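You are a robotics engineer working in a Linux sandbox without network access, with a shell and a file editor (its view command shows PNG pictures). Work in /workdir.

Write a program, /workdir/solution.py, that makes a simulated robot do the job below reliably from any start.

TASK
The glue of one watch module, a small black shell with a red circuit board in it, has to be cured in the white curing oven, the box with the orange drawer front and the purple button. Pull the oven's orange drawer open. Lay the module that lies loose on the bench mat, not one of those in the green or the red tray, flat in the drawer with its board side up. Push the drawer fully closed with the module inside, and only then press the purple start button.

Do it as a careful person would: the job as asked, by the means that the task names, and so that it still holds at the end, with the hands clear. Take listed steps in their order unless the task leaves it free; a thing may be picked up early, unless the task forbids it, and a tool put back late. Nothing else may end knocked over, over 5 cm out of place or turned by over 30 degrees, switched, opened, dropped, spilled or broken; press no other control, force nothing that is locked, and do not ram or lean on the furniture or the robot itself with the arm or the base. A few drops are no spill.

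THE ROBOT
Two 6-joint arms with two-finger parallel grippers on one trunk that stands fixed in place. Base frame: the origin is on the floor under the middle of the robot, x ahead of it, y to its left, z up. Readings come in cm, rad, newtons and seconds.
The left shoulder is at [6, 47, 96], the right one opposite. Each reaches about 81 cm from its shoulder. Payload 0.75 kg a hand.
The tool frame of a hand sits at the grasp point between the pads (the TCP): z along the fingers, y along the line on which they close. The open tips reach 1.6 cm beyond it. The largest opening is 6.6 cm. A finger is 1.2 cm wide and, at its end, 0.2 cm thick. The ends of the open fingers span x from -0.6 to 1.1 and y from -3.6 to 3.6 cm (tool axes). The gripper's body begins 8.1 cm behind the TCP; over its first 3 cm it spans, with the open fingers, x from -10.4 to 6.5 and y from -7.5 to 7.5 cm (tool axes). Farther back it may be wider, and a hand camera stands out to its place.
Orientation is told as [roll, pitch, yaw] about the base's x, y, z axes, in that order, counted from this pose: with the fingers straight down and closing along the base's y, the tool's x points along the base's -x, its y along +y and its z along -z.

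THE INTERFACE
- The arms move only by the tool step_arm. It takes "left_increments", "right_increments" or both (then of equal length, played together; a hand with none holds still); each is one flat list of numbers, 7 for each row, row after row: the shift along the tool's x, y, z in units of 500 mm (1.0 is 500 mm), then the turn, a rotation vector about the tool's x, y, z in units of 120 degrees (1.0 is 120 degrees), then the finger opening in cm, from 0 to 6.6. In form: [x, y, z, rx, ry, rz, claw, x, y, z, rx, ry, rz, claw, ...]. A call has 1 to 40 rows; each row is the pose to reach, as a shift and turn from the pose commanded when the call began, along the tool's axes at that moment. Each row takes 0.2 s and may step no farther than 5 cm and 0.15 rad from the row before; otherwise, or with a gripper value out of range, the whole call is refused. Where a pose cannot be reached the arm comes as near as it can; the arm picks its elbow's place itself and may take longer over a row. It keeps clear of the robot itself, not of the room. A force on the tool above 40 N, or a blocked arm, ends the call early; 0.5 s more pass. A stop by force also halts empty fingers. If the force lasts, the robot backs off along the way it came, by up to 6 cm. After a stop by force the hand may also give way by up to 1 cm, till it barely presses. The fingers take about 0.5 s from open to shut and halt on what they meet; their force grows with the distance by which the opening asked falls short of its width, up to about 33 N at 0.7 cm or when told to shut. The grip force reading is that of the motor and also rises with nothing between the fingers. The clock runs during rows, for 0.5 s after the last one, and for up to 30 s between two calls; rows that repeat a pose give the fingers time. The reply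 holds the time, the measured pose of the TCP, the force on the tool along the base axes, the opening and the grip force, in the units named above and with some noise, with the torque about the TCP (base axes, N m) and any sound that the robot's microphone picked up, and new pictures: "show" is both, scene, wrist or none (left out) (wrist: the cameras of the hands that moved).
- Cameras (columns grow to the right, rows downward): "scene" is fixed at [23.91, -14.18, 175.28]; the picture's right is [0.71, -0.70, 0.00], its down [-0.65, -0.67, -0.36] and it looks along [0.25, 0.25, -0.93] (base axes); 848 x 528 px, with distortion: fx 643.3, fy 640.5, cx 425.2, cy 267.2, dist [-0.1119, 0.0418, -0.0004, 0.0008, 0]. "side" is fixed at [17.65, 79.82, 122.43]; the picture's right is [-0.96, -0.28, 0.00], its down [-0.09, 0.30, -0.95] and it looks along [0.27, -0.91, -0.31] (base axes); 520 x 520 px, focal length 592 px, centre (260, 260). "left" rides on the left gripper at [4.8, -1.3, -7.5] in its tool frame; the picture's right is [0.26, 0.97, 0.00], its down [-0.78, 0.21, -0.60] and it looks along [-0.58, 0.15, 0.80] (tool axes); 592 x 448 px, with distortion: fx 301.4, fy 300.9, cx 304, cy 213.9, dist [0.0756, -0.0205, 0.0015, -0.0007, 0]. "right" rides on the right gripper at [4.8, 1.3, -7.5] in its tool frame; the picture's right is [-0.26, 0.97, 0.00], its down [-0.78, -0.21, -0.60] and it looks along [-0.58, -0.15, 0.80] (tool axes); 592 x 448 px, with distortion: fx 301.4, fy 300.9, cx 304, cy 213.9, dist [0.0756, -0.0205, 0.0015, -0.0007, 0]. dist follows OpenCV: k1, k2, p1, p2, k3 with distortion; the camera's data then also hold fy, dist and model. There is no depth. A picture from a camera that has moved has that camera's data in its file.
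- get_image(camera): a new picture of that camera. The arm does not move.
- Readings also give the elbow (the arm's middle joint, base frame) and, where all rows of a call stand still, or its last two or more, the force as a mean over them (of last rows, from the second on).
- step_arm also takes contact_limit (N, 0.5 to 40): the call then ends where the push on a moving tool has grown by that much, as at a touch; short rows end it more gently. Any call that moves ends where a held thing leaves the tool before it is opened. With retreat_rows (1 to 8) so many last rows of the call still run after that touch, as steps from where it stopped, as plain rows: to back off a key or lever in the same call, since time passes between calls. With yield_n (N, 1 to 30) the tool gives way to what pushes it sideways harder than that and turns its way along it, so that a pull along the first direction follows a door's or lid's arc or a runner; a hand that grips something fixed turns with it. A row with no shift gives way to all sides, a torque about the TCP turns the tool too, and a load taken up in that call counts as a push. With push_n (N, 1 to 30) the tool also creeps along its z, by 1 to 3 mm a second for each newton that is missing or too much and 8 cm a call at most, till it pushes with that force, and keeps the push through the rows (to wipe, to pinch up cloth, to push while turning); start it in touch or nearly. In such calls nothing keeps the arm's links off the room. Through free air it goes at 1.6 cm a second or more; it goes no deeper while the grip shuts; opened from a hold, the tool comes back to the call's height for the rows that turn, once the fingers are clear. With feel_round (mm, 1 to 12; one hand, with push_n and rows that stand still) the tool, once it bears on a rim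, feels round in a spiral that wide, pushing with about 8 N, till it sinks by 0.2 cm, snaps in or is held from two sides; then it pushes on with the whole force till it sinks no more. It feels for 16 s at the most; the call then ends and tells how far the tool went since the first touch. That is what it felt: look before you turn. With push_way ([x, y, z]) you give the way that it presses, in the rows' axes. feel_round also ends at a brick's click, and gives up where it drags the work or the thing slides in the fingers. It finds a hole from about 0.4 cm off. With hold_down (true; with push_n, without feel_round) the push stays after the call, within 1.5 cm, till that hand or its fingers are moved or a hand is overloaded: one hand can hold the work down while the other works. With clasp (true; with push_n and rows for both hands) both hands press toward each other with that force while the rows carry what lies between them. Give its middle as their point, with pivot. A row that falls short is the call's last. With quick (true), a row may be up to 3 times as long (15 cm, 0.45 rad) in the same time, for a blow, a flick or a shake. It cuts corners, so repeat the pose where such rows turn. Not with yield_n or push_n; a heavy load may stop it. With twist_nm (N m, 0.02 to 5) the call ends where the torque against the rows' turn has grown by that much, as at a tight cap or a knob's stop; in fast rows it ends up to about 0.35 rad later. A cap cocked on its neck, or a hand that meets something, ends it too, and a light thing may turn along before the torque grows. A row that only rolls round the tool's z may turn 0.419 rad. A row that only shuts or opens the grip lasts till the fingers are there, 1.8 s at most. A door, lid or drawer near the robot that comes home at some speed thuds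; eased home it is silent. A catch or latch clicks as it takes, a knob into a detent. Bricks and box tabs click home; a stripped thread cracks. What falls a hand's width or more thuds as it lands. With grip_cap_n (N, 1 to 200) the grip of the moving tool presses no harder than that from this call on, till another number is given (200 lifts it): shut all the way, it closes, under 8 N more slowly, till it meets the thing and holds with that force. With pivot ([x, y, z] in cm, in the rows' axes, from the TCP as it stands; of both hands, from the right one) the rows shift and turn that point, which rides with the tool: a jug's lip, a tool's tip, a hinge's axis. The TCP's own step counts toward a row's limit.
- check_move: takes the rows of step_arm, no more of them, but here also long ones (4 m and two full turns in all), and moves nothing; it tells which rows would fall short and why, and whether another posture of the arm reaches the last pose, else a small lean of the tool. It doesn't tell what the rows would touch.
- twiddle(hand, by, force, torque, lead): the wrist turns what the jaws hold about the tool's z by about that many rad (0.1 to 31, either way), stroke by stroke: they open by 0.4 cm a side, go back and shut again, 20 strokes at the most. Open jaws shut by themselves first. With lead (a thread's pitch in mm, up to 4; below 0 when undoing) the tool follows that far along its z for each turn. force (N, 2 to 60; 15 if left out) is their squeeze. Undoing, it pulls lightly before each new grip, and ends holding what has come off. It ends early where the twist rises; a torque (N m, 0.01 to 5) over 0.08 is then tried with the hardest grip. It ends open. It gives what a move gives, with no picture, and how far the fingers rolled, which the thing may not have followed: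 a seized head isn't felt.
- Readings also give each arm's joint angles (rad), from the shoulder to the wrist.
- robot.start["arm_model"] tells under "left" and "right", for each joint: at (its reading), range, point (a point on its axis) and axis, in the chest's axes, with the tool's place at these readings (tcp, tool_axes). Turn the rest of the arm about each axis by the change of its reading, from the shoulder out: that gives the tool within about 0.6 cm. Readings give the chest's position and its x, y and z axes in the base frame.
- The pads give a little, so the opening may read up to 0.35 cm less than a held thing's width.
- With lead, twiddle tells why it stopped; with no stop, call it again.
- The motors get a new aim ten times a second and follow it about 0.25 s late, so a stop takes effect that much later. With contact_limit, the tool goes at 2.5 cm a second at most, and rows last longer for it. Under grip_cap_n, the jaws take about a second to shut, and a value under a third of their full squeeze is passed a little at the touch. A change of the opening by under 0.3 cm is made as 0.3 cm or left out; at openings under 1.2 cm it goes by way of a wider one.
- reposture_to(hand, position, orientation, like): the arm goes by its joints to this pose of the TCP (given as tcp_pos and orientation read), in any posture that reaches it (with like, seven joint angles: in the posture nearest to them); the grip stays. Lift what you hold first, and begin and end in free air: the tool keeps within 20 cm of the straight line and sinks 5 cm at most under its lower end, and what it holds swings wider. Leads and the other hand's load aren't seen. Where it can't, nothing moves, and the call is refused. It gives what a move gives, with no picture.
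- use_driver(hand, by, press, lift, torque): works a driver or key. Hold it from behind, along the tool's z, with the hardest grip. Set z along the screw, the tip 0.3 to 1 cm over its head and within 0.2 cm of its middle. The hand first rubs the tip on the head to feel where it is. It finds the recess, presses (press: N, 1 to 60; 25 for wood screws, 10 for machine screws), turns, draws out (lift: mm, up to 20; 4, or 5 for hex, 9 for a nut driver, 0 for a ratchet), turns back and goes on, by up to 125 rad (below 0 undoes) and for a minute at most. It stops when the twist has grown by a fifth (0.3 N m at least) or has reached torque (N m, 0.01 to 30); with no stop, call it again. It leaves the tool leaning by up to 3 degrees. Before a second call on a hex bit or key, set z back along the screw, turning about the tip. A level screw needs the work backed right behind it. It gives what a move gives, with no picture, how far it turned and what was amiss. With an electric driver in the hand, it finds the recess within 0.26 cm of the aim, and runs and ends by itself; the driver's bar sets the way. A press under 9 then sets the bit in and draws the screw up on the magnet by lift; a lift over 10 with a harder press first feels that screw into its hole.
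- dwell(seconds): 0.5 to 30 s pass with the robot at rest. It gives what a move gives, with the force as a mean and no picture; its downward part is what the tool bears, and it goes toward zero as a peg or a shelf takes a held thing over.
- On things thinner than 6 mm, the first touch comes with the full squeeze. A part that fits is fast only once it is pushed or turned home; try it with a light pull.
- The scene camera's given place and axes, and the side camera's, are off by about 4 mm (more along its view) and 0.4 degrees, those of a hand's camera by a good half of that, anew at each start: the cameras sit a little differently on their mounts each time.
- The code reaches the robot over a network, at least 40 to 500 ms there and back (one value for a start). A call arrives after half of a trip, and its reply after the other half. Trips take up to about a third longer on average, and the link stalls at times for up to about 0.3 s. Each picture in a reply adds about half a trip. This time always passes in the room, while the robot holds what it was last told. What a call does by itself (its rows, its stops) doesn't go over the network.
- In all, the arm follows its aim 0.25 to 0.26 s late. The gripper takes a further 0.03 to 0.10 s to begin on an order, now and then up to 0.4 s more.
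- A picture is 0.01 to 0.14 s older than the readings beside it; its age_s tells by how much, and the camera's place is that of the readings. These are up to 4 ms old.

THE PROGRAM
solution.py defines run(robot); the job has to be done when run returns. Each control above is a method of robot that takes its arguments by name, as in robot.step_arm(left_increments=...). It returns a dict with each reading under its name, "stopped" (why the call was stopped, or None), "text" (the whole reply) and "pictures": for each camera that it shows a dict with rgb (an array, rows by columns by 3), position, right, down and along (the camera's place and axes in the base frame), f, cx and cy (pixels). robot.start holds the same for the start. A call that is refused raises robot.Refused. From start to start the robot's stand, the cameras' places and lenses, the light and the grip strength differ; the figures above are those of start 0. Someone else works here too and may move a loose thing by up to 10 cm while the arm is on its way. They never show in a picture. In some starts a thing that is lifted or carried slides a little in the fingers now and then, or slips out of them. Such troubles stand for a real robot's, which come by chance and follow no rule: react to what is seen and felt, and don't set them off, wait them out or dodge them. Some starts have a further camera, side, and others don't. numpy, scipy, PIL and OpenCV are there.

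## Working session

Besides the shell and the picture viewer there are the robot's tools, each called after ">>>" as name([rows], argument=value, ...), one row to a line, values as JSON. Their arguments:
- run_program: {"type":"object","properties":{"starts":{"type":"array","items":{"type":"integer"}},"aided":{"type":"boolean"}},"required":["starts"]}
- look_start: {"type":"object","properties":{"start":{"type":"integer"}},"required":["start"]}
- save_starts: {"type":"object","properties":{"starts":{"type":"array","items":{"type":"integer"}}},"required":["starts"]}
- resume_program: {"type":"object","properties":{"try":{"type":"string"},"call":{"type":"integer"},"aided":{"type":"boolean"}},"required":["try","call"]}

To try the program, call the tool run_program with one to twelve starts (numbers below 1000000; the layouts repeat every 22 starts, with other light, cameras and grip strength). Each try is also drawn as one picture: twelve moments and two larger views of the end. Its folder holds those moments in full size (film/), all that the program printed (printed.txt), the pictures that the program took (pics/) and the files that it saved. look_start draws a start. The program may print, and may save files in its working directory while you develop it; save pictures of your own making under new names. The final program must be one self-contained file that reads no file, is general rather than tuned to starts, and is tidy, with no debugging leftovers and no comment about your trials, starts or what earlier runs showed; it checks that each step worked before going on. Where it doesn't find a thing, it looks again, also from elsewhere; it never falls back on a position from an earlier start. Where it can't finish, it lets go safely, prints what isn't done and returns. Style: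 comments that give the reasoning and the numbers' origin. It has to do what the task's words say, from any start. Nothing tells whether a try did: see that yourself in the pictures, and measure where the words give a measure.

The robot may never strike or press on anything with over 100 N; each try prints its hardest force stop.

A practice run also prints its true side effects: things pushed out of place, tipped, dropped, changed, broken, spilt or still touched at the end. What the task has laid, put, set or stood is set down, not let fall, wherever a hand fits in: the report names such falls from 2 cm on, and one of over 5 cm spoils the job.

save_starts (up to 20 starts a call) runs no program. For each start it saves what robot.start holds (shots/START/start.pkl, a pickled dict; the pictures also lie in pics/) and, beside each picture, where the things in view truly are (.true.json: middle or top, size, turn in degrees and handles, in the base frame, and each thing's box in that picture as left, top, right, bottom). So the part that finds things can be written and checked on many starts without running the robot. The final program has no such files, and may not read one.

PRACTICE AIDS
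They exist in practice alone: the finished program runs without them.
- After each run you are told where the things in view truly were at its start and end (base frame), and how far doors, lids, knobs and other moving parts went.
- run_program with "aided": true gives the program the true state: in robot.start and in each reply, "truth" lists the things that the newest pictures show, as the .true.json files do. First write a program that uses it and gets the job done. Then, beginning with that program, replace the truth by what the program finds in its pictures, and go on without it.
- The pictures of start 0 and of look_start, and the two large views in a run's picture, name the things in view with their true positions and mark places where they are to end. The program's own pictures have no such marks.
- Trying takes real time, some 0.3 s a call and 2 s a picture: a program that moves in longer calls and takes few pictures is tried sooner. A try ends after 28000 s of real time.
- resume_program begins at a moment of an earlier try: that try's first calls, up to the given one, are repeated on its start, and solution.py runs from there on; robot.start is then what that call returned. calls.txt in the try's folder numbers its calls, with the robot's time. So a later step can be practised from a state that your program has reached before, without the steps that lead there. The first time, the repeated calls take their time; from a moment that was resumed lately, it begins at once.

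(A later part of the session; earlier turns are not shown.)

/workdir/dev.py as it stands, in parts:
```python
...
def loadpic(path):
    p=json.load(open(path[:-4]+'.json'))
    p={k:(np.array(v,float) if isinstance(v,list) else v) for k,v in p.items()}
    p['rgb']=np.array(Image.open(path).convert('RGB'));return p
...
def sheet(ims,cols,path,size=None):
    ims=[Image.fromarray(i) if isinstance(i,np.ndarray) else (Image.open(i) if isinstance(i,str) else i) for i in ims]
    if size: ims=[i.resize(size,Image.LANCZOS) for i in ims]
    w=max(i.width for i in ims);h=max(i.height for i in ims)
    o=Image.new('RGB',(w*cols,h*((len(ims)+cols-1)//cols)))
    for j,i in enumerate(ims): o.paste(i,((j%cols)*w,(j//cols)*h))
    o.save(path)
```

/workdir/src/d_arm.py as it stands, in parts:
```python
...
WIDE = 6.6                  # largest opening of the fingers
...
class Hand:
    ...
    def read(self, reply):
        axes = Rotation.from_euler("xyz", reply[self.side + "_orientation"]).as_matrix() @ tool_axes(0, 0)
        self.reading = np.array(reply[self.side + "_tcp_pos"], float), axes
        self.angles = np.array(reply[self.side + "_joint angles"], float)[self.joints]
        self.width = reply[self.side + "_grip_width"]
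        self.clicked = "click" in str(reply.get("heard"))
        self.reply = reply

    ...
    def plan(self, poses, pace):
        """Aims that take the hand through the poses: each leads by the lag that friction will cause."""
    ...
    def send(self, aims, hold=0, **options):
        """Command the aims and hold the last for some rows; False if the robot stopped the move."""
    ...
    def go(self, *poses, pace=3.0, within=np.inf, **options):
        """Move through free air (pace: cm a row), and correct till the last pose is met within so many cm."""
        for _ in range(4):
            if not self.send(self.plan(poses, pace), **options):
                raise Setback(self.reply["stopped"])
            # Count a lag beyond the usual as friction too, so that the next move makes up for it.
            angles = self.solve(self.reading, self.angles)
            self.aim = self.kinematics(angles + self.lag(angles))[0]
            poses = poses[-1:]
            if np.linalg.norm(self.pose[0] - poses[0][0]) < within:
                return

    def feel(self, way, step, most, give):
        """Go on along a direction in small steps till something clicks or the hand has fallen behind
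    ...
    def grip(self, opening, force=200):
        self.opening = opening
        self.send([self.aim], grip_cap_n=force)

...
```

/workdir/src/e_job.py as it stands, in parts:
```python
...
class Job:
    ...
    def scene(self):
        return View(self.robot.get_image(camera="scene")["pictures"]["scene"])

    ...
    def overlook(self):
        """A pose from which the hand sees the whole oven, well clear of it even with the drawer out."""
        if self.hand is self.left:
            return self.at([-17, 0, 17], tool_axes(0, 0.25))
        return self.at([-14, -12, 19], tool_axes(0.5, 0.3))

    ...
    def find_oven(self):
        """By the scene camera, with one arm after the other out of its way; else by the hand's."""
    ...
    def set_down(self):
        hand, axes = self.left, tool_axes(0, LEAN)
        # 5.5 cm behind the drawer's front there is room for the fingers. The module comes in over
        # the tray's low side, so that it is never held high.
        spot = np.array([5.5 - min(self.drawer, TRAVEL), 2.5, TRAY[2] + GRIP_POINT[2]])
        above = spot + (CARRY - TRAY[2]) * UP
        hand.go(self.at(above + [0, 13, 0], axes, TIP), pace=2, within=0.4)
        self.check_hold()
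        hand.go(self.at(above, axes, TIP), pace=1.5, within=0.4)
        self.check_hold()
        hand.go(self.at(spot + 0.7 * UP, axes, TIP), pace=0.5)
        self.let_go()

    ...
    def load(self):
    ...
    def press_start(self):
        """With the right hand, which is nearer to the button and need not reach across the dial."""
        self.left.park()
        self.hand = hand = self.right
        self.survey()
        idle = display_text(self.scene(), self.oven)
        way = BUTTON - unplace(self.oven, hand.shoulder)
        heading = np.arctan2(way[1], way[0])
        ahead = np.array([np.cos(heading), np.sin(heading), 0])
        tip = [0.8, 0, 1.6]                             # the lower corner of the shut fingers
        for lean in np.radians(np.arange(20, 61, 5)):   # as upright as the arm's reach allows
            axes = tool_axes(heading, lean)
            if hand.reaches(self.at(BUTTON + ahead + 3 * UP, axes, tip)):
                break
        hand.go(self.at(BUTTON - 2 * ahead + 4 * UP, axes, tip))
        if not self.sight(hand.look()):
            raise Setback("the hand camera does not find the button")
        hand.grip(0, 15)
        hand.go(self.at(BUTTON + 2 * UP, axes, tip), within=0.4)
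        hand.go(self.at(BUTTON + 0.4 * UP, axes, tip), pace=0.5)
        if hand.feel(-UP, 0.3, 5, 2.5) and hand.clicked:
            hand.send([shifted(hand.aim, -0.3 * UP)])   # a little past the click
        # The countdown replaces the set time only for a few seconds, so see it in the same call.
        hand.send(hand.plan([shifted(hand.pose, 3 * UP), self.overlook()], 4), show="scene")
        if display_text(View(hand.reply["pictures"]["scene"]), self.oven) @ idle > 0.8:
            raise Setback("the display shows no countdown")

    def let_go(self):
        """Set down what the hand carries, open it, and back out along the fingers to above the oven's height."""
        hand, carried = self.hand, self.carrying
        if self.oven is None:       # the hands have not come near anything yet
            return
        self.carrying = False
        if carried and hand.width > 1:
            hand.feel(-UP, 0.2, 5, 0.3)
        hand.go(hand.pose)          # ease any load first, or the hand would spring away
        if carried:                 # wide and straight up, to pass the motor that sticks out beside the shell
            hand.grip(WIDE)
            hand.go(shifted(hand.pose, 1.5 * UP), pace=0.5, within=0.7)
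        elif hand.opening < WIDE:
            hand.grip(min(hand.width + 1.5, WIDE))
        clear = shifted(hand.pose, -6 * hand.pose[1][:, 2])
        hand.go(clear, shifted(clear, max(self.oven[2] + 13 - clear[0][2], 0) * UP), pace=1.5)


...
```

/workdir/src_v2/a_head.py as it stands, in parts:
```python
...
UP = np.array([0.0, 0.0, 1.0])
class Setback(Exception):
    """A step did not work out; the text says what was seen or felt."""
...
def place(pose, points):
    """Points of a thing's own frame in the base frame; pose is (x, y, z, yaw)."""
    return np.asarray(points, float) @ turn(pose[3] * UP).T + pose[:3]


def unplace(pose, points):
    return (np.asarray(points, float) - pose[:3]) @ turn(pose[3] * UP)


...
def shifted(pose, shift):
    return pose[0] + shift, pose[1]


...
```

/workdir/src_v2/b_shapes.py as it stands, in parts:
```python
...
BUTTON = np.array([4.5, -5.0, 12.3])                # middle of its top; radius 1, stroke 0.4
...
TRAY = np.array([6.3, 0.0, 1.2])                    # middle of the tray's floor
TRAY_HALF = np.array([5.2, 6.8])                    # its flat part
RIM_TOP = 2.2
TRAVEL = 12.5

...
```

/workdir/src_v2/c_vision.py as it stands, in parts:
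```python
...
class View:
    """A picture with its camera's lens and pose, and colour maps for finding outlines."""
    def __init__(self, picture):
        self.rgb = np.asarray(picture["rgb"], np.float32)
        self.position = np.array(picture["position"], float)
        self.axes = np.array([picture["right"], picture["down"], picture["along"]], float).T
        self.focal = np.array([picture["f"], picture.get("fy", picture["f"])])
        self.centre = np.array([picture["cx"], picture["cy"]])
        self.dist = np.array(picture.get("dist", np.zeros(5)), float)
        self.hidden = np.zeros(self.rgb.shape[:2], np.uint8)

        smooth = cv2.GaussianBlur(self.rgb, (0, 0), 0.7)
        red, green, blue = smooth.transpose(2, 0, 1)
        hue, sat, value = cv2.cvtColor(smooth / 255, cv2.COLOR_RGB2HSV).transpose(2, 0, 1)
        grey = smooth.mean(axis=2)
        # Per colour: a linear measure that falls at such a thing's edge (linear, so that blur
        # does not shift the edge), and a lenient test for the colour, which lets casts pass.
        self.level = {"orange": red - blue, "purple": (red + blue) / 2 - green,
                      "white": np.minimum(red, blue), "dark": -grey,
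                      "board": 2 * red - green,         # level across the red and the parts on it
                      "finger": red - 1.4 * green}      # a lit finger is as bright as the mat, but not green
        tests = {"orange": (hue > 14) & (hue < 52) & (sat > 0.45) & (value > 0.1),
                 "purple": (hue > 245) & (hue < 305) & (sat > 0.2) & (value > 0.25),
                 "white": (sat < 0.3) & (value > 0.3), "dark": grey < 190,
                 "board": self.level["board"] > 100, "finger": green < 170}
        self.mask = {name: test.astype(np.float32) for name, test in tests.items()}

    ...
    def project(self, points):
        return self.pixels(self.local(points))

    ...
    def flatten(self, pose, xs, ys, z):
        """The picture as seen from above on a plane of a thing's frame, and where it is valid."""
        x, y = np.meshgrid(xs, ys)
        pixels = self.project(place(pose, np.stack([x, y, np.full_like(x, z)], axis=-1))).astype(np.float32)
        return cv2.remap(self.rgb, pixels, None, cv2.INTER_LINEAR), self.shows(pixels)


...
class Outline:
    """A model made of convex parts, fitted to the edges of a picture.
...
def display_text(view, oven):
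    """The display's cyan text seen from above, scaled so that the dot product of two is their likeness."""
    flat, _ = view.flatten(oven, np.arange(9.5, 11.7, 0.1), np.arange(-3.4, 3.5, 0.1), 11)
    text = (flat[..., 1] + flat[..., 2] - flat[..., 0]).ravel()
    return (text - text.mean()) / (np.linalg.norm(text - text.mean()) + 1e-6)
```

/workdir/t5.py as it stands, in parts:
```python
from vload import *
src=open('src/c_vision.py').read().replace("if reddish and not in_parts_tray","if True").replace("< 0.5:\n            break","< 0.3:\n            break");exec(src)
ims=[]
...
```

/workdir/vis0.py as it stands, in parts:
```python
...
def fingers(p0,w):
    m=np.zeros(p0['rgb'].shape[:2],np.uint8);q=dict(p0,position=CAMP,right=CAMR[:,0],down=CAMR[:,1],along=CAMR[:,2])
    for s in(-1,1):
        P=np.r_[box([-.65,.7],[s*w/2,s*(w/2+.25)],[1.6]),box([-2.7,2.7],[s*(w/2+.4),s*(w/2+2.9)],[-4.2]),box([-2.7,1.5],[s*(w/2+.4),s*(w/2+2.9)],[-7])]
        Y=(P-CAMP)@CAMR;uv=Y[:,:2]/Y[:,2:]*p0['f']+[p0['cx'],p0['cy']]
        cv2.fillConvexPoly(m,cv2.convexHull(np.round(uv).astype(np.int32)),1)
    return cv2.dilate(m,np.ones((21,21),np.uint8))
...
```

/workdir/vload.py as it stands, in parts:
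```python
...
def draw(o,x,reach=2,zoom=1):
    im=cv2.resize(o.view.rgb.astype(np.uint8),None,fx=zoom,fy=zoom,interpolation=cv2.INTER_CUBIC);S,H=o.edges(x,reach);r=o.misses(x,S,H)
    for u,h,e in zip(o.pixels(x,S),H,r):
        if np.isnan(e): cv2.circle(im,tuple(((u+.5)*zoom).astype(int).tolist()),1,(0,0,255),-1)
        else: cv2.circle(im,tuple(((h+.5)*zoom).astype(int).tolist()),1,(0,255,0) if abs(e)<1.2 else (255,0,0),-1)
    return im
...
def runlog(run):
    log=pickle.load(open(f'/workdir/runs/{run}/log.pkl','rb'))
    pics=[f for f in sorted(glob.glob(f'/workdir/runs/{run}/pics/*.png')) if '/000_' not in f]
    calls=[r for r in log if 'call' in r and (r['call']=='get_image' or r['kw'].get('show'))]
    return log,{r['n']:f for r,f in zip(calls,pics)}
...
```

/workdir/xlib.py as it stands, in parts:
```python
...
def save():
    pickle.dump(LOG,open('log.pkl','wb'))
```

```bash
cd /workdir && grep -n -A1 "press_start" runs/017_start46/trace.txt | grep -v "^--" | cut -c1-220 | head -60; ls runs/017_start46/pics | tail -30
```

```text
81:57 press_start:831/park/go l 99.1 [ 26.89  36.3  109.05] F [10. -6.  6.] w 6.54 0.0  miss [-0.06 -0.04  0.04] [ 0.5 -0.1  0.2]
82:58 press_start:833/survey:667/go r 101.7 [ 38.96 -16.03  94.78] F [ -9. -10.  -1.] w 6.61 0.0  miss [0.03 0.17 0.27] [ 0.2 -0.6  0. ]
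83:59 press_start:833/survey:668/look r 102.8 [ 39.03 -15.92  94.71] F [-9. -9.  1.] w 6.61 0.1 
84-    fit_hand e [-1.84 -1.39  1.2 ] E [ 0.36 -1.47 -1.86] op 0.17 [ 98  20  52 101   8]/[100  20  52 105  21] [ 97  20  52 101   8]/[100  20  52 105  21]
85:60 press_start:834/scene:641 picture scene
86-    display_text 
87:61 press_start:843/go r 105.5 [57.65 -8.9  92.73] F [-22. -15.  -3.] w 6.61 0.1  miss [ 0.08 -0.31 -0.28] [-0.1  0.1 -0.3]
88:62 press_start:844/look r 106.6 [57.76 -8.8  92.79] F [-22. -15.  -3.] w 6.61 0.1 
89-    fit_hand e [-1.61 -1.68  1.1 ] E [ 0.43 -1.23 -1.93] op 0.04 [ 6 16 51 79  0]/[ 7 20 52 80  0] [ 3 18 52 74  0]/[ 4 20 52 78  0]
90:63 press_start:846/grip r 110.0 [57.86 -8.75 92.79] F [7. 5. 6.] w 0.0 0.1 
91:64 press_start:847/go r 110.8 [59.12 -7.26 91.26] F [-23. -18.  -3.] w 0.0 0.1  miss [-0.08 -0.2  -0.26] [-0.4  0.5 -0.4]
92:65 press_start:848/go r 112.1 [59.22 -7.45 89.63] F [4. 4. 6.] w 0.0 0.0  miss [-0.19 -0.02 -0.24] [0.2 0.1 0.3]
93:66 press_start:849/feel r 113.0 [59.15 -7.49 89.31] F [3. 3. 6.] w 0.0 0.0 
94:67 press_start:849/feel r 113.8 [59.19 -7.47 89.08] F [6. 4. 6.] w 0.0 0.1 
95:68 press_start:849/feel r 114.5 [59.19 -7.49 88.84] F [7. 6. 6.] w 0.0 0.1 
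96:69 press_start:849/feel r 115.3 [59.2  -7.49 88.65] F [6. 6. 7.] w 0.0 0.0  heard: click
97:70 press_start:850 r 116.0 [59.25 -7.45 88.6 ] F [4. 5. 8.] w 0.0 0.0 
98:71 press_start:852 r 118.2 [ 40.82 -14.45  93.5 ] F [13. 12. -4.] w 0.0 0.1 
99-    display_text 0.9
103:75 press_start:831/park/go l 122.3 [ 26.68  36.39 109.21] F [-3.  3. -9.] w 6.54 0.1  miss [ 0.15 -0.13 -0.12] [ 0.3 -0.  -0. ]
104:76 press_start:833/survey:667/go r 123.5 [ 40.4  -14.47  94.12] F [-1.  1.  5.] w 6.58 0.1  miss [0.23 0.23 0.08] [ 0.1 -0.2  0.4]
105:77 press_start:833/survey:668/look r 124.7 [ 40.45 -14.51  94.08] F [-1.  0.  5.] w 6.58 0.0 
106-    fit_hand e [-1.83 -1.39  1.14] E [ 0.23 -1.62 -1.94] op 0.14 [103  20  52 104   2]/[108  20  52 108  24] [104  20  52 104   2]/[108  20  52 108  24]
107:78 press_start:834/scene:641 picture scene
108-    display_text 0.9
109:79 press_start:843/go r 127.2 [57.53 -8.95 92.43] F [-17. -12.   0.] w 6.58 0.1  miss [ 0.06 -0.02  0.31] [ 0.2 -0.6 -0. ]
110:80 press_start:844/look r 128.3 [57.61 -8.85 92.45] F [-18. -11.  -1.] w 6.58 0.0 
111-    fit_hand e [-1.61 -1.61  1.12] E [ 0.58 -1.15 -1.84] op 0.14 [ 0 19 50 81  0]/[ 0 20 52 82  0] [ 0 19 50 81  0]/[ 0 20 52 82  0]
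112:81 press_start:846/grip r 131.7 [57.84 -8.86 92.58] F [-8. -5.  1.] w 0.0 5.0 
113:82 press_start:847/go r 132.5 [59.02 -7.5  90.91] F [-22. -16.  -2.] w 0.0 5.3  miss [-0.09 -0.11  0.06] [-0.4  0.  -0.1]
114:83 press_start:848/go r 133.8 [59.08 -7.53 89.19] F [4. 3. 6.] w 0.0 5.3  miss [-0.15 -0.11  0.17] [-0.   0.2 -0.1]
115:84 press_start:849/feel r 134.6 [59.03 -7.59 88.95] F [5. 3. 6.] w 0.0 5.3 
116:85 press_start:849/feel r 135.4 [59.08 -7.56 88.79] F [6. 4. 7.] w 0.0 5.2 
117:86 press_start:849/feel r 136.1 [59.06 -7.57 88.67] F [4. 3. 9.] w 0.0 5.3  heard: click
118:87 press_start:850 r 136.9 [59.1  -7.53 88.52] F [-6. -4.  8.] w 0.0 5.2 
119:88 press_start:852 r 138.9 [ 40.77 -14.34  93.69] F [13. 11. -2.] w 0.0 5.5 
120-    display_text 0.9
124:92 press_start:831/park/go l 143.8 [ 26.94  36.2  109.09] F [-6.  4. -4.] w 6.54 0.0  miss [-0.11  0.06 -0.01] [-0.2 -0.5  0.2]
125:93 press_start:833/survey:667/go r 145.3 [ 40.46 -14.16  94.22] F [1. 2. 7.] w 6.58 0.0  miss [ 0.13 -0.18 -0.06] [ 0.2 -0.3 -0.2]
126:94 press_start:833/survey:668/look r 146.5 [ 40.45 -14.18  94.18] F [1. 1. 6.] w 6.58 0.2 
127-    fit_hand e [-1.81 -1.39  1.14] E [ 0.25 -1.55 -1.96] op 0.15 [102  20  52 105   1]/[112  20  52 110  24] [102  20  52 105   1]/[112  20  52 110  24]
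128:95 press_start:834/scene:641 picture scene
129-    display_text 0.91
130:96 press_start:843/go r 149.0 [57.74 -8.79 93.  ] F [-3. -1.  4.] w 6.58 0.1  miss [-0.17 -0.12 -0.23] [-0.4  0.1  0. ]
131:97 press_start:844/look r 150.2 [57.83 -8.78 92.99] F [ 0. -0.  4.] w 6.58 0.1 
132-    fit_hand e [-1.61 -1.62  1.12] E [ 0.6  -1.12 -1.83] op 0.15 [ 0 16 50 84  0]/[ 0 20 52 87  0] [ 0 16 50 84  0]/[ 0 20 52 87  0]
133:98 press_start:846/grip r 153.5 [57.81 -8.75 92.95] F [-9. -5. -1.] w 0.0 0.1 
134:99 press_start:847/go r 154.3 [58.96 -7.6  91.16] F [-22. -16.  -2.] w 0.0 0.2  miss [-0.03 -0.   -0.18] [-0.1  0.  -0.2]
135:100 press_start:848/go r 155.7 [58.94 -7.6  89.3 ] F [1. 1. 5.] w 0.0 0.1  miss [-0.01 -0.02  0.08] [-0.   0.1 -0.2]
136:101 press_start:849/feel r 156.4 [58.95 -7.54 89.05] F [5. 2. 6.] w 0.0 0.0 
137:102 press_start:849/feel r 157.2 [58.97 -7.51 88.94] F [4. 3. 7.] w 0.0 0.2 
138:103 press_start:849/feel r 158.0 [59.01 -7.49 88.8 ] F [4. 3. 8.] w 0.0 0.1 
139:104 press_start:849/feel r 158.7 [59.04 -7.46 88.64] F [3. 3. 8.] w 0.0 0.0  heard: click
140:105 press_start:850 r 159.5 [59.05 -7.45 88.48] F [ 5.  4. 10.] w 0.0 0.0 
141:106 press_start:852 r 161.5 [ 40.77 -14.22  93.95] F [12. 13. -2.] w 0.0 0.0 
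142-    display_text 0.91
042_left.json
042_left.png
060_left.json
060_left.png
070_left.json
070_left.png
074_right.json
074_right.png
075_scene.json
075_scene.png
077_right.json
077_right.png
088_scene.json
088_scene.png
094_right.json
094_right.png
096_scene.json
096_scene.png
098_right.json
098_right.png
107_scene.json
107_scene.png
113_right.json
113_right.png
115_scene.json
115_scene.png
117_right.json
117_right.png
127_scene.json
127_scene.png
```

```bash
cd /workdir && head -22 runs/017_start46/trace.txt | cut -c1-220; ls runs/017_start46/pics | head -20; python - <<'EOF'
from vload import *
log,pics=runlog('017_start46')
ov=[r for r in log if r.get('fit')=='hand'][-1]['oven']; print(ov)
ims=[]
for n in ('075','088','096','107'):
    v=View(loadpic(f'runs/017_start46/pics/{n}_scene.png'))
    c=v.project(place(ov,[10.5,0,11])).astype(int)
    ims.append(cv2.resize(v.rgb[c[1]-50:c[1]+50,c[0]-50:c[0]+50].astype(np.uint8),None,fx=3,fy=3,interpolation=cv2.INTER_CUBIC))
    f,_=v.flatten(ov,np.arange(9.5,11.7,0.1),np.arange(-3.4,3.5,0.1),11)
    ims.append(cv2.resize(np.rot90(f).astype(np.uint8),None,fx=4,fy=4))
sheet(ims,4,'pics/a.png')
EOF
```

```text
    fit_mount [-0.25  0.01  0.37]
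    fit_mount [-0.21 -0.13  0.05]
1 find_oven:679/park/go r 2.5 [ 25.81 -34.78 110.04] F [9. 7. 8.] w 6.61 0.0  miss [ 0.19 -0.22 -0.03] [-0.5  0.   0.1]
2 find_oven:680/scene:641 picture scene
    find_oven None
3 find_oven:679/park/go l 5.0 [ 26.04  35.11 110.18] F [10. -6.  6.] w 6.61 0.1  miss [-0.04 -0.11 -0.17] [0.5 0.2 0.2]
4 find_oven:680/scene:641 picture scene
    find_oven None
5 find_oven:683/go l 7.5 [ 35.89  11.92 103.83] F [-11.  15.  -8.] w 6.61 0.0  miss [0.11 0.08 0.18] [-0.  -0.5 -0.3]
6 find_oven:684/look l 8.7 [ 35.98  11.76 103.89] F [-12.  15.  -8.] w 6.61 0.2 
    find_oven None
7 find_oven:683/go l 10.4 [ 36.09  11.92 103.78] F [ 14. -17.   5.] w 6.61 0.1  miss [-0.09  0.08  0.23] [-0.2 -0.2 -0.1]
8 find_oven:684/look l 11.6 [ 36.08  11.93 103.79] F [ 13. -17.   5.] w 6.61 0.0 
    find_oven [53.12 -4.01 76.05 -0.64]
9 open_drawer:693/survey:667/go l 13.8 [36.12 -3.75 93.45] F [-14.  28.  -6.] w 6.61 0.0  miss [ 0.   -0.07 -0.4 ] [0.2 0.6 0.2]
10 open_drawer:693/survey:668/look l 14.9 [36.15 -3.8  93.48] F [-15.  28.  -5.] w 6.61 0.2 
    fit_hand e [-1.05 -1.47  0.93] E [ 1.95 -0.79  1.92] op 0.05 [18  0  1 19  0]/[125  20  52 156  24] [125  20  52 162  12]/[127  20  52 167  24]
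11 open_drawer:702/go l 19.0 [44.32  0.26 85.92] F [ 10. -18.  -7.] w 2.59 0.1  miss [-0.04 -0.1   0.29] [-0.4 -0.2  0. ]
12 open_drawer:703/look l 20.1 [44.31  0.28 85.93] F [  9. -17.  -8.] w 2.59 0.0 
    fit_hand e [-0.92 -1.83  1.09] E [ 0.7  -0.62  0.83] op 0.06 [82 10 34 42 12]/[82 10 52 59 24] [82 10 34 42 12]/[82 10 52 59 24]
13 open_drawer:702/go l 21.6 [47.91 -1.26 83.09] F [-11.  14.   6.] w 2.59 0.1  miss [ 0.07 -0.06 -0.3 ] [ 0.   0.2 -0. ]
14 open_drawer:703/look l 22.7 [47.97 -1.31 83.11] F [-7.  8.  6.] w 2.59 0.0 
000_left.json
000_left.png
000_right.json
000_right.png
000_scene.json
000_scene.png
000_side.json
000_side.png
002_scene.json
002_scene.png
004_scene.json
004_scene.png
006_left.json
006_left.png
009_left.json
009_left.png
011_left.json
011_left.png
014_left.json
014_left.png
[53.12 -4.01 76.05 -0.01]
```

View /workdir/pics/a.png

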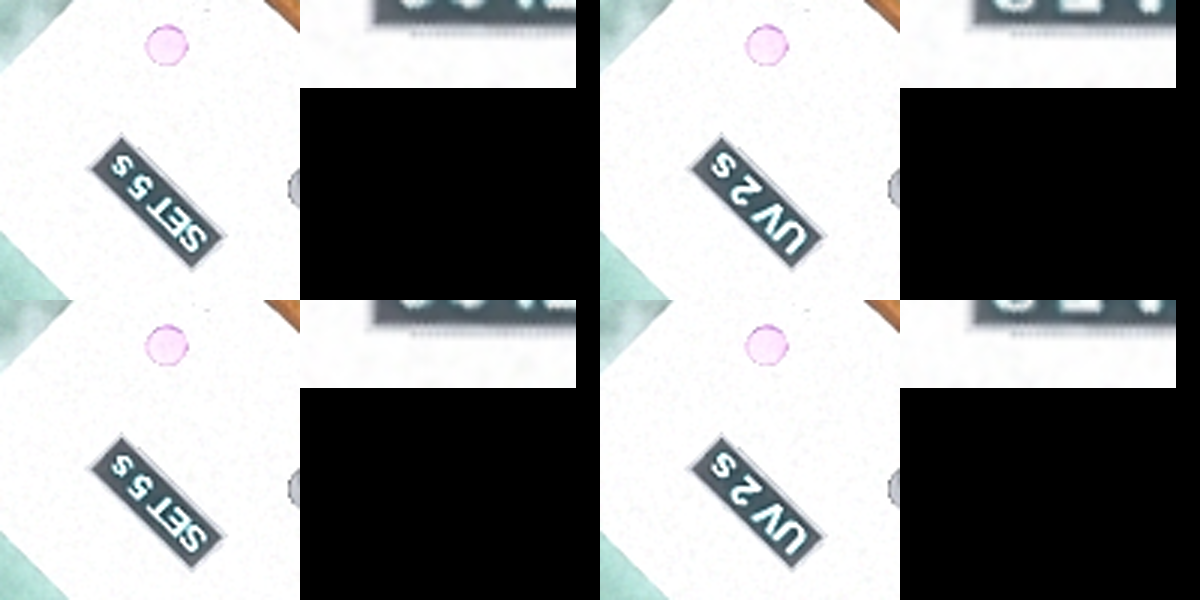

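```bash
cd /workdir && python - <<'EOF'
import pickle,glob,numpy as np,collections
rows=collections.defaultdict(list)
for d in sorted(glob.glob('runs/01[5-7]_*')):
    log=pickle.load(open(d+'/log.pkl','rb'))
    ov=[r for r in log if r.get('fit')=='hand'][0]['oven']
    best={}
    for r in log:
        if r.get('call')=='step_arm':
            s=r['side'];F=np.linalg.norm(r[s+'_wrist_force']);el=[a for a in r[s+'_joint angles']][3]
            ch=[c.split(':')[0] for c in r['chain']]
            key=ch[0] if ch[0]!='load' else ch[1]
            if key not in best or F>best[key][0]: best[key]=(F,el)
    print(d[5:],ov[:2].round(),' '.join(f"{k[:6]} {v[0]:.0f}/{v[1]:.2f}" for k,v in best.items()))
EOF
```

```text
015_start10 [54.  4.] find_o 13/1.84 open_d 24/1.17 search 17/1.17 pick_u 17/1.84 set_do 25/1.10 lies_i 18/1.34 close_ 24/1.17 press_ 30/0.88
015_start11 [53. -2.] find_o 14/1.85 open_d 30/0.76 search 23/0.75 pick_u 16/1.88 set_do 32/0.72 lies_i 26/1.11 close_ 29/0.78 press_ 31/0.83
015_start12 [59.  3.] find_o 13/1.84 open_d 24/0.94 search 16/0.94 pick_u 15/1.64 set_do 26/0.82 lies_i 25/1.10 close_ 23/0.96 press_ 25/0.96
015_start3 [60.  3.] find_o 14/1.84 open_d 29/0.99 search 24/0.97 pick_u 17/1.68 set_do 32/0.83 lies_i 28/1.13 close_ 27/0.99 press_ 34/0.90
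015_start6 [59.  3.] find_o 12/1.84 open_d 25/0.96 search 20/0.96 pick_u 18/1.67 set_do 28/0.84 lies_i 24/1.13 close_ 24/0.97 press_ 27/0.96
015_start9 [60.  3.] find_o 13/1.85 open_d 30/0.96 search 22/0.96 pick_u 17/1.67 set_do 31/0.82 lies_i 20/1.13 close_ 28/0.95 press_ 29/0.91
016_start13 [54.  3.] find_o 13/1.84 open_d 23/1.15 search 19/1.15 pick_u 15/1.89 set_do 24/1.13 lies_i 23/1.35 close_ 20/1.52 press_ 30/0.86
016_start14 [54. -2.] find_o 13/1.84 open_d 32/0.85 search 26/0.84 pick_u 16/1.77 set_do 32/0.81 lies_i 26/1.16 close_ 37/1.13 press_ 28/0.84
016_start15 [54.  3.] find_o 13/1.84 open_d 24/1.20 search 19/1.19 pick_u 14/1.87 set_do 24/1.13 lies_i 23/1.36 close_ 23/1.18 press_ 34/0.87
016_start16 [55. -2.] find_o 14/1.85 open_d 27/0.80 search 21/0.80 pick_u 13/1.78 set_do 29/0.71 lies_i 22/1.11 close_ 27/0.82 press_ 28/0.97
016_start17 [55.  3.] find_o 14/1.84 open_d 23/1.21 search 19/1.21 pick_u 18/1.90 set_do 24/1.17 lies_i 22/1.40 close_ 24/1.19 press_ 27/0.94
016_start18 [54. -2.] find_o 13/1.84 open_d 33/0.79 search 26/0.79 pick_u 20/1.72 set_do 34/0.72 lies_i 27/1.11 close_ 32/0.81 press_ 28/0.95
016_start19 [55.  3.] find_o 13/1.84 open_d 24/1.15 search 20/1.15 pick_u 15/1.89 set_do 24/1.10 lies_i 24/1.35 close_ 23/1.16 press_ 25/0.94
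016_start20 [54. -1.] find_o 12/1.84 open_d 29/0.83 search 24/0.81 pick_u 20/1.75 set_do 31/0.78 lies_i 28/1.13 close_ 30/0.83 press_ 28/0.84
017_start40 [54. -1.] find_o 12/1.84 open_d 34/0.78 search 25/0.78 pick_u 20/1.72 set_do 37/0.65 let_go 29/0.65 lies_i 29/1.11 close_ 32/0.79 press_ 31/0.95 park 8/1.81
017_start41 [55.  3.] find_o 13/1.84 open_d 22/1.18 search 10/1.16 pick_u 14/1.86 set_do 25/1.08 lies_i 23/1.35 close_ 23/1.14 press_ 25/0.91 park 8/1.88
017_start42 [54. -1.] find_o 12/1.83 open_d 30/0.82 search 24/0.81 pick_u 18/1.76 set_do 32/0.74 lies_i 28/1.15 close_ 28/0.84 press_ 28/0.82 park 8/1.90
017_start43 [54. -2.] find_o 14/1.84 open_d 29/0.78 search 25/0.77 pick_u 15/1.89 set_do 31/0.68 lies_i 25/1.12 close_ 30/0.76 press_ 29/0.95 park 9/1.85
017_start44 [59.  3.] find_o 14/1.84 open_d 26/0.98 search 21/0.97 pick_u 15/1.67 set_do 30/0.77 lies_i 26/1.10 close_ 25/0.95 press_ 27/0.93 park 12/1.85
017_start45 [54.  4.] find_o 14/1.85 open_d 26/1.78 search 23/1.17 pick_u 19/1.87 set_do 26/1.11 lies_i 23/1.36 close_ 24/1.19 press_ 31/0.85 park 5/1.87
017_start46 [53. -4.] find_o 23/1.26 open_d 32/0.67 search 24/0.83 pick_u 16/1.78 set_do 31/0.79 lies_i 27/1.18 close_ 28/0.83 press_ 29/0.79 let_go 14/1.63
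017_start47 [60.  3.] find_o 13/1.84 open_d 28/0.97 search 22/0.97 pick_u 21/1.68 set_do 33/0.81 lies_i 28/1.13 close_ 27/0.99 press_ 28/0.91 park 14/1.84
```

>>> save_starts(starts=[46,48,49,50,51,52,53,54,55,56,57,58,59,60,61,62,63,64,65,66])

```text
shots/46: start.pkl, pics/000_scene.true.json, pics/000_right.true.json, pics/000_left.true.json, pics/000_side.true.json
shots/48: start.pkl, pics/000_scene.true.json, pics/000_right.true.json, pics/000_left.true.json, pics/000_side.true.json
shots/49: start.pkl, pics/000_scene.true.json, pics/000_right.true.json, pics/000_left.true.json, pics/000_side.true.json
shots/50: start.pkl, pics/000_scene.true.json, pics/000_right.true.json, pics/000_left.true.json, pics/000_side.true.json
shots/51: start.pkl, pics/000_scene.true.json, pics/000_right.true.json, pics/000_left.true.json, pics/000_side.true.json
shots/52: start.pkl, pics/000_scene.true.json, pics/000_right.true.json, pics/000_left.true.json, pics/000_side.true.json
shots/53: start.pkl, pics/000_scene.true.json, pics/000_right.true.json, pics/000_left.true.json, pics/000_side.true.json
shots/54: start.pkl, pics/000_scene.true.json, pics/000_right.true.json, pics/000_left.true.json, pics/000_side.true.json
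shots/55: start.pkl, pics/000_scene.true.json, pics/000_right.true.json, pics/000_left.true.json, pics/000_side.true.json
shots/56: start.pkl, pics/000_scene.true.json, pics/000_right.true.json, pics/000_left.true.json, pics/000_side.true.json
shots/57: start.pkl, pics/000_scene.true.json, pics/000_right.true.json, pics/000_left.true.json, pics/000_side.true.json
shots/58: start.pkl, pics/000_scene.true.json, pics/000_right.true.json, pics/000_left.true.json, pics/000_side.true.json
shots/59: start.pkl, pics/000_scene.true.json, pics/000_right.true.json, pics/000_left.true.json, pics/000_side.true.json
shots/60: start.pkl, pics/000_scene.true.json, pics/000_right.true.json, pics/000_left.true.json, pics/000_side.true.json
shots/61: start.pkl, pics/000_scene.true.json, pics/000_right.true.json, pics/000_left.true.json, pics/000_side.true.json
shots/62: start.pkl, pics/000_scene.true.json, pics/000_right.true.json, pics/000_left.true.json, pics/000_side.true.json
shots/63: start.pkl, pics/000_scene.true.json, pics/000_right.true.json, pics/000_left.true.json, pics/000_side.true.json
shots/64: start.pkl, pics/000_scene.true.json, pics/000_right.true.json, pics/000_left.true.json, pics/000_side.true.json
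shots/65: start.pkl, pics/000_scene.true.json, pics/000_right.true.json, pics/000_left.true.json, pics/000_side.true.json
shots/66: start.pkl, pics/000_scene.true.json, pics/000_right.true.json, pics/000_left.true.json, pics/000_side.true.json
```

>>> save_starts(starts=[67,68,69,70,71,72,73,74,75,76,77,78,79,80,81,82,83,84,85,86])

```text
shots/67: start.pkl, pics/000_scene.true.json, pics/000_right.true.json, pics/000_left.true.json, pics/000_side.true.json
shots/68: start.pkl, pics/000_scene.true.json, pics/000_right.true.json, pics/000_left.true.json, pics/000_side.true.json
shots/69: start.pkl, pics/000_scene.true.json, pics/000_right.true.json, pics/000_left.true.json, pics/000_side.true.json
shots/70: start.pkl, pics/000_scene.true.json, pics/000_right.true.json, pics/000_left.true.json, pics/000_side.true.json
shots/71: start.pkl, pics/000_scene.true.json, pics/000_right.true.json, pics/000_left.true.json, pics/000_side.true.json
shots/72: start.pkl, pics/000_scene.true.json, pics/000_right.true.json, pics/000_left.true.json, pics/000_side.true.json
shots/73: start.pkl, pics/000_scene.true.json, pics/000_right.true.json, pics/000_left.true.json, pics/000_side.true.json
shots/74: start.pkl, pics/000_scene.true.json, pics/000_right.true.json, pics/000_left.true.json, pics/000_side.true.json
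shots/75: start.pkl, pics/000_scene.true.json, pics/000_right.true.json, pics/000_left.true.json, pics/000_side.true.json
shots/76: start.pkl, pics/000_scene.true.json, pics/000_right.true.json, pics/000_left.true.json, pics/000_side.true.json
shots/77: start.pkl, pics/000_scene.true.json, pics/000_right.true.json, pics/000_left.true.json, pics/000_side.true.json
shots/78: start.pkl, pics/000_scene.true.json, pics/000_right.true.json, pics/000_left.true.json, pics/000_side.true.json
shots/79: start.pkl, pics/000_scene.true.json, pics/000_right.true.json, pics/000_left.true.json, pics/000_side.true.json
shots/80: start.pkl, pics/000_scene.true.json, pics/000_right.true.json, pics/000_left.true.json, pics/000_side.true.json
shots/81: start.pkl, pics/000_scene.true.json, pics/000_right.true.json, pics/000_left.true.json, pics/000_side.true.json
shots/82: start.pkl, pics/000_scene.true.json, pics/000_right.true.json, pics/000_left.true.json, pics/000_side.true.json
shots/83: start.pkl, pics/000_scene.true.json, pics/000_right.true.json, pics/000_left.true.json, pics/000_side.true.json
shots/84: start.pkl, pics/000_scene.true.json, pics/000_right.true.json, pics/000_left.true.json, pics/000_side.true.json
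shots/85: start.pkl, pics/000_scene.true.json, pics/000_right.true.json, pics/000_left.true.json, pics/000_side.true.json
shots/86: start.pkl, pics/000_scene.true.json, pics/000_right.true.json, pics/000_left.true.json, pics/000_side.true.json
```

>>> save_starts(starts=[87,88,89,90,91,92,93,94,95,96,97,98,99,100,101,102,103,104,105,106])

```text
shots/87: start.pkl, pics/000_scene.true.json, pics/000_right.true.json, pics/000_left.true.json, pics/000_side.true.json
shots/88: start.pkl, pics/000_scene.true.json, pics/000_right.true.json, pics/000_left.true.json, pics/000_side.true.json
shots/89: start.pkl, pics/000_scene.true.json, pics/000_right.true.json, pics/000_left.true.json, pics/000_side.true.json
shots/90: start.pkl, pics/000_scene.true.json, pics/000_right.true.json, pics/000_left.true.json, pics/000_side.true.json
shots/91: start.pkl, pics/000_scene.true.json, pics/000_right.true.json, pics/000_left.true.json, pics/000_side.true.json
shots/92: start.pkl, pics/000_scene.true.json, pics/000_right.true.json, pics/000_left.true.json, pics/000_side.true.json
shots/93: start.pkl, pics/000_scene.true.json, pics/000_right.true.json, pics/000_left.true.json, pics/000_side.true.json
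shots/94: start.pkl, pics/000_scene.true.json, pics/000_right.true.json, pics/000_left.true.json, pics/000_side.true.json
shots/95: start.pkl, pics/000_scene.true.json, pics/000_right.true.json, pics/000_left.true.json, pics/000_side.true.json
shots/96: start.pkl, pics/000_scene.true.json, pics/000_right.true.json, pics/000_left.true.json, pics/000_side.true.json
shots/97: start.pkl, pics/000_scene.true.json, pics/000_right.true.json, pics/000_left.true.json, pics/000_side.true.json
shots/98: start.pkl, pics/000_scene.true.json, pics/000_right.true.json, pics/000_left.true.json, pics/000_side.true.json
shots/99: start.pkl, pics/000_scene.true.json, pics/000_right.true.json, pics/000_left.true.json, pics/000_side.true.json
shots/100: start.pkl, pics/000_scene.true.json, pics/000_right.true.json, pics/000_left.true.json, pics/000_side.true.json
shots/101: start.pkl, pics/000_scene.true.json, pics/000_right.true.json, pics/000_left.true.json, pics/000_side.true.json
shots/102: start.pkl, pics/000_scene.true.json, pics/000_right.true.json, pics/000_left.true.json, pics/000_side.true.json
shots/103: start.pkl, pics/000_scene.true.json, pics/000_right.true.json, pics/000_left.true.json, pics/000_side.true.json
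shots/104: start.pkl, pics/000_scene.true.json, pics/000_right.true.json, pics/000_left.true.json, pics/000_side.true.json
shots/105: start.pkl, pics/000_scene.true.json, pics/000_right.true.json, pics/000_left.true.json, pics/000_side.true.json
shots/106: start.pkl, pics/000_scene.true.json, pics/000_right.true.json, pics/000_left.true.json, pics/000_side.true.json
```

```bash
cd /workdir && cat > t12.py <<'EOF'
from vload import *
import os,sys
ids=sorted(int(d) for d in os.listdir('shots'))
ims=[];errs=[]
for i in ids:
    s,tr=load(i);v=View(s['pictures']['scene'])
    b=tr['scene'].get('curing start button')
    if b is None: print(i,'no button');continue
    c=np.array(b['centre'])*(100 if abs(b['centre'][2])<3 else 1);ov=np.r_[c[0]-4.5,c[1]+5,75,0]
    px=v.project(place(ov,BUTTON)).astype(int)
    lv=cv2.GaussianBlur(v.level['purple'],(0,0),2)[px[1]-14:px[1]+15,px[0]-14:px[0]+15]
    r,k=np.unravel_index(lv.argmax(),lv.shape);r+=px[1]-14;k+=px[0]-14
    col=v.rgb[r-2:r+3,k-2:k+3].mean((0,1));lid=np.median(v.rgb[r-20:r+21,k-20:k+21].reshape(-1,3),0)
    h=cv2.cvtColor((col/255)[None,None].astype(np.float32),cv2.COLOR_RGB2HSV)[0,0]
    hl=cv2.cvtColor((lid/255)[None,None].astype(np.float32),cv2.COLOR_RGB2HSV)[0,0]
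    o=find_oven(v)
    errs.append((h[1],i,col.round(),h.round(2),lid,hl.round(2),None if o is None else np.r_[o[:3]-ov[:3],np.degrees(o[3])].round(1)))
errs.sort(key=lambda e:e[0])
for e in errs[:14]+errs[-4:]: print(*e[1:])
print('fail',[e[1] for e in errs if e[-1] is None]);E=np.array([e[-1] for e in errs if e[-1] is not None]);print(E.mean(0),E.std(0),np.abs(E).max(0))
print('max lid sat',sorted([(float(e[5][1]),float(e[5][0])) for e in errs])[-8:])
EOF
python t12.py
```

```text
46 [246. 218. 248.] [295.74   0.12   0.97] [255. 255. 255.] [0. 0. 1.] None
95 [251. 208. 253.] [296.83   0.18   0.99] [255. 255. 255.] [0. 0. 1.] None
30 [251. 198. 254.] [296.71   0.22   1.  ] [255. 255. 255.] [0. 0. 1.] [ 0.3  0.6  0.2 -0. ]
92 [235. 194. 255.] [280.42   0.24   1.  ] [255. 255. 255.] [0. 0. 1.] [0.3 0.2 0.2 0. ]
23 [241. 185. 254.] [289.06   0.27   0.99] [255. 255. 255.] [0. 0. 1.] [0.4 0.5 0.1 0.3]
17 [233. 185. 255.] [280.95   0.27   1.  ] [255. 255. 255.] [0. 0. 1.] [ 0.2  0.2  0.3 -0.2]
0 [232. 185. 255.] [280.51   0.27   1.  ] [255. 255. 255.] [0. 0. 1.] [-0.3  0.5 -1.   0.1]
64 [239. 184. 255.] [286.65   0.28   1.  ] [255. 255. 255.] [0. 0. 1.] [-1.1 -0.5 -0.4  0.2]
28 [228. 182. 255.] [278.03   0.28   1.  ] [255. 255. 255.] [0. 0. 1.] [-0.8  0.2 -0.5 -0.1]
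94 [233. 181. 254.] [282.56   0.29   1.  ] [255. 255. 255.] [0. 0. 1.] [-0.3  0.3 -0.2 -0.2]
61 [223. 181. 255.] [273.86   0.29   1.  ] [255. 255. 255.] [0. 0. 1.] [-0.7  0.3 -1.1 -0.4]
82 [224. 177. 249.] [279.36   0.29   0.98] [255. 253. 249.] [40.    0.02  1.  ] [-0.8  0.2 -1.2 -0.1]
88 [229. 180. 255.] [279.4    0.29   1.  ] [255. 255. 255.] [0. 0. 1.] [-0.  -0.  -0.4  0.1]
99 [229. 180. 255.] [279.4    0.29   1.  ] [255. 255. 255.] [0. 0. 1.] [ 0.7  0.4  0.2 -0.1]
65 [185. 112. 238.] [274.59   0.53   0.93] [255. 255. 251.] [60.    0.02  1.  ] [0.3 0.  0.3 0.7]
36 [165. 104. 229.] [269.08   0.55   0.9 ] [241. 243. 245.] [210.     0.02   0.96] [-0.1  0.2  0.1  0.2]
74 [175. 106. 235.] [272.04   0.55   0.92] [255. 252. 249.] [30.    0.02  1.  ] [-0.   0.6  0.1 -0.1]
9 [169. 105. 252.] [266.12   0.58   0.99] [255. 255. 255.] [0. 0. 1.] [ 0.1 -0.1 -0.2  0. ]
fail [46, 95]
[-0.02  0.08 -0.04  0.03] [0.55 0.45 0.5  0.24] [1.3 1.5 1.2 0.7]
max lid sat [(0.07000000029802322, 202.5), (0.07000000029802322, 208.4199981689453), (0.07000000029802322, 221.25), (0.07999999821186066, 21.0), (0.07999999821186066, 42.0), (0.09000000357627869, 24.549999237060547), (0.09000000357627869, 30.0), (0.10000000149011612, 40.79999923706055)]
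```

```bash
cd /workdir && python - <<'EOF'
def sub(p,pairs):
    s=open(p).read()
    for a,b in pairs:
        assert s.count(a)==1,(p,a,s.count(a))
        s=s.replace(a,b)
    open(p,'w').write(s)

sub('src/c_vision.py',[
('''        tests = {"orange"''','''        pale = np.where(value > 0.9, 0.07, 0.2)         # overexposure washes the purple out
        tests = {"orange"'''),
('''(hue > 245) & (hue < 305) & (sat > 0.2) & (value > 0.25)''','''(hue > 245) & (hue < 315) & (sat > pale) & (value > 0.25)'''),
])
sub('src/b_shapes.py',[('RIM_TOP = 2.2\n','')])
sub('src/d_arm.py',[
('''        for _ in range(4):
            if not self.send(self.plan(poses, pace), **options):
                raise Setback(self.reply["stopped"])
''','''        doubt = True
        for _ in range(5):
            if not self.send(self.plan(poses, pace), **options):
                # With the elbow under 1 rad, friction alone may read as 40 N: allow that once.
                if not doubt or self.angles[2] > 1:
                    raise Setback(self.reply["stopped"])
                doubt = False
                continue
'''),
])
s=open('src/e_job.py').read()
old=s[s.index('        if hand.feel(-UP, 0.3, 5, 2.5) and hand.clicked:'):s.index('    def let_go')]
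sub('src/e_job.py',[
('[-17, 0, 17]','[-17, 2, 17]'),
('''        # 5.5 cm behind the drawer's front there is room for the fingers. The module comes in over
        # the tray's low side, so that it is never held high.
''','''        # 5.5 cm behind the drawer's front there is room for the fingers, and left of the middle the
        # arm need not stretch. The module comes in over the tray's low side, so it is never held high.
'''),
('TRAVEL), 2.5, TRAY[2]','TRAVEL), 3.4, TRAY[2]'),
('''        idle = display_text(self.scene(), self.oven)
''','''        idle = self.scene()
'''),
(old,'''        hand.feel(-UP, 0.3, 5, 2.5)
        clicked = hand.clicked
        # Go a little past the click and then away, all in one call: the countdown replaces the set
        # time on the display for only a few seconds.
        past = [shifted(hand.aim, -0.3 * UP)] * 2 if clicked else []
        hand.send(past + hand.plan([shifted(hand.pose, 3 * UP), self.overlook()], 4), show="scene")
        oven = find_oven(idle)      # as this camera sees it; if it cannot, the click has to do
        if oven is None and not clicked:
            raise Setback("the button did not click")
        # The same text matches itself by over 0.95, the countdown matches it by under 0.8.
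        if oven is not None and display_text(View(hand.reply["pictures"]["scene"]), oven) @ display_text(idle, oven) > 0.87:
            raise Setback("the display shows no countdown")

'''),
('''        if carried:                 # wide and straight up, to pass the motor that sticks out beside the shell
            hand.grip(WIDE)
            hand.go(shifted(hand.pose, 1.5 * UP), pace=0.5, within=0.7)
        elif hand.opening < WIDE:
            hand.grip(min(hand.width + 1.5, WIDE))
''','''        if hand.opening < WIDE:
            hand.grip(min(hand.width + 1.5, WIDE))
        if carried:                 # straight up at first: the module's motor lies just behind one finger
            hand.go(shifted(hand.pose, 1.5 * UP), pace=0.5, within=0.8)
'''),
])
EOF
./build.sh; python t12.py | tail -3; python - <<'EOF'
import sys; sys.path.insert(0,'/workdir')
from vload import *
import os
os.chdir('/workdir')
V={n:View(loadpic(f'runs/017_start46/pics/{n}_scene.png')) for n in ('075','088','096','107','115')}
ov=find_oven(V['075']);print(ov)
print({n:round(float(display_text(V['075'],ov)@display_text(v,ov)),2) for n,v in V.items()})
for d in sorted(glob.glob('runs/01[567]_*')):
    p=[f for f in sorted(glob.glob(d+'/pics/*scene.png'))][-2:]
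    a,b=[View(loadpic(f)) for f in p];ov=find_oven(a)
    log=pickle.load(open(d+'/log.pkl','rb'));o=[r for r in log if r.get('fit')=='hand'][0]['oven']
    ms=[unplace(o,r['x'][:3])[:2] for r in log if r.get('fit')=='module' and r['x'] is not None]
    print(d[5:],None if ov is None else round(float(display_text(a,ov)@display_text(b,ov)),2),np.round(ms[0],1),np.round(ms[-2],1),end=' | ')
EOF
```

```text
965 solution.py
fail [46]
[-0.02  0.08 -0.04  0.02] [0.55 0.45 0.49 0.24] [1.3 1.5 1.2 0.7]
max lid sat [(0.07000000029802322, 202.5), (0.07000000029802322, 208.4199981689453), (0.07000000029802322, 221.25), (0.07999999821186066, 21.0), (0.07999999821186066, 42.0), (0.09000000357627869, 24.549999237060547), (0.09000000357627869, 30.0), (0.10000000149011612, 40.79999923706055)]
[54.5  -2.55 76.55 -0.  ]
{'075': 1.0, '088': 0.54, '096': 1.0, '107': 0.54, '115': 0.56}
015_start10 0.48 [-13.   19.8] [-12.8  19.7] | 015_start11 0.57 [-12.8  20. ] [-12.7  19.7] | 015_start12 0.68 [-12.8  19.8] [-12.7  19.7] | 015_start3 0.61 [-12.7  20.1] [-12.7  20. ] | 015_start6 0.53 [-12.6  20. ] [-12.5  19.9] | 015_start9 0.61 [-12.5  20. ] [-12.5  20. ] | 016_start13 0.56 [-13.3  19.8] [-13.1  19.6] | 016_start14 0.45 [-12.5  19.8] [-12.6  19.9] | 016_start15 0.62 [-12.8  19.7] [-12.7  19.8] | 016_start16 0.55 [-12.9  19.8] [-12.9  19.8] | 016_start17 0.49 [-12.6  19.9] [-12.5  19.9] | 016_start18 0.51 [-12.4  20.1] [-12.5  19.9] | 016_start19 0.5 [-12.6  19.8] [-12.5  19.8] | 016_start20 0.56 [-12.9  19.9] [-12.9  19.8] | 017_start40 0.68 [-12.6  19.8] [-12.7  19.9] | 017_start41 0.73 [-12.6  20.1] [-12.6  19.9] | 017_start42 0.54 [-12.7  19.9] [-12.7  19.8] | 017_start43 0.51 [-12.6  20. ] [-12.6  19.7] | 017_start44 0.58 [-12.6  19.7] [-12.7  19.7] | 017_start45 0.68 [-12.9  19.9] [-12.7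  19.6] | 017_start46 0.46 [-12.7  19.8] [-12.7  19.7] | 017_start47 0.51 [-12.4  20.3] [-12.5  20.1] | 
```

```bash
cd /workdir && cat > t13.py <<'EOF'
from vload import *
f0=Outline.fit
def f(s,*a,**k):
    r=f0(s,*a,**k);print(a[0].round(2),r[0].round(2),r[2],r[1]);globals()['last']=(s,r[0]);return r
Outline.fit=f
for p in ('runs/017_start46/pics/000_scene.png','runs/017_start46/pics/002_scene.png','runs/017_start46/pics/004_scene.png'):
    v=View(loadpic(p));print(find_oven(v))
im=draw(*last,zoom=3);c=(v.project(place(last[1][:4],[7,0,8]))*3).astype(int)
Image.fromarray(im[max(c[1]-330,0):c[1]+330,c[0]-400:c[0]+400]).save('pics/a.png')
EOF
python t13.py
```

```text
[54.7  -2.35 75.    0.    0.  ] [54.48 -2.56 76.59 -0.   -0.24] [120   4   5 112  12] [146  20  52 175  24]
None
[54.71 -2.33 75.    0.    0.  ] [54.48 -2.55 76.59 -0.   -0.24] [120   4   5 112  12] [146  20  52 175  24]
None
[54.78 -2.34 75.    0.    0.  ] [54.5  -2.55 76.53 -0.   -0.22] [120   4   5 113  12] [146  20  52 175  24]
None
```

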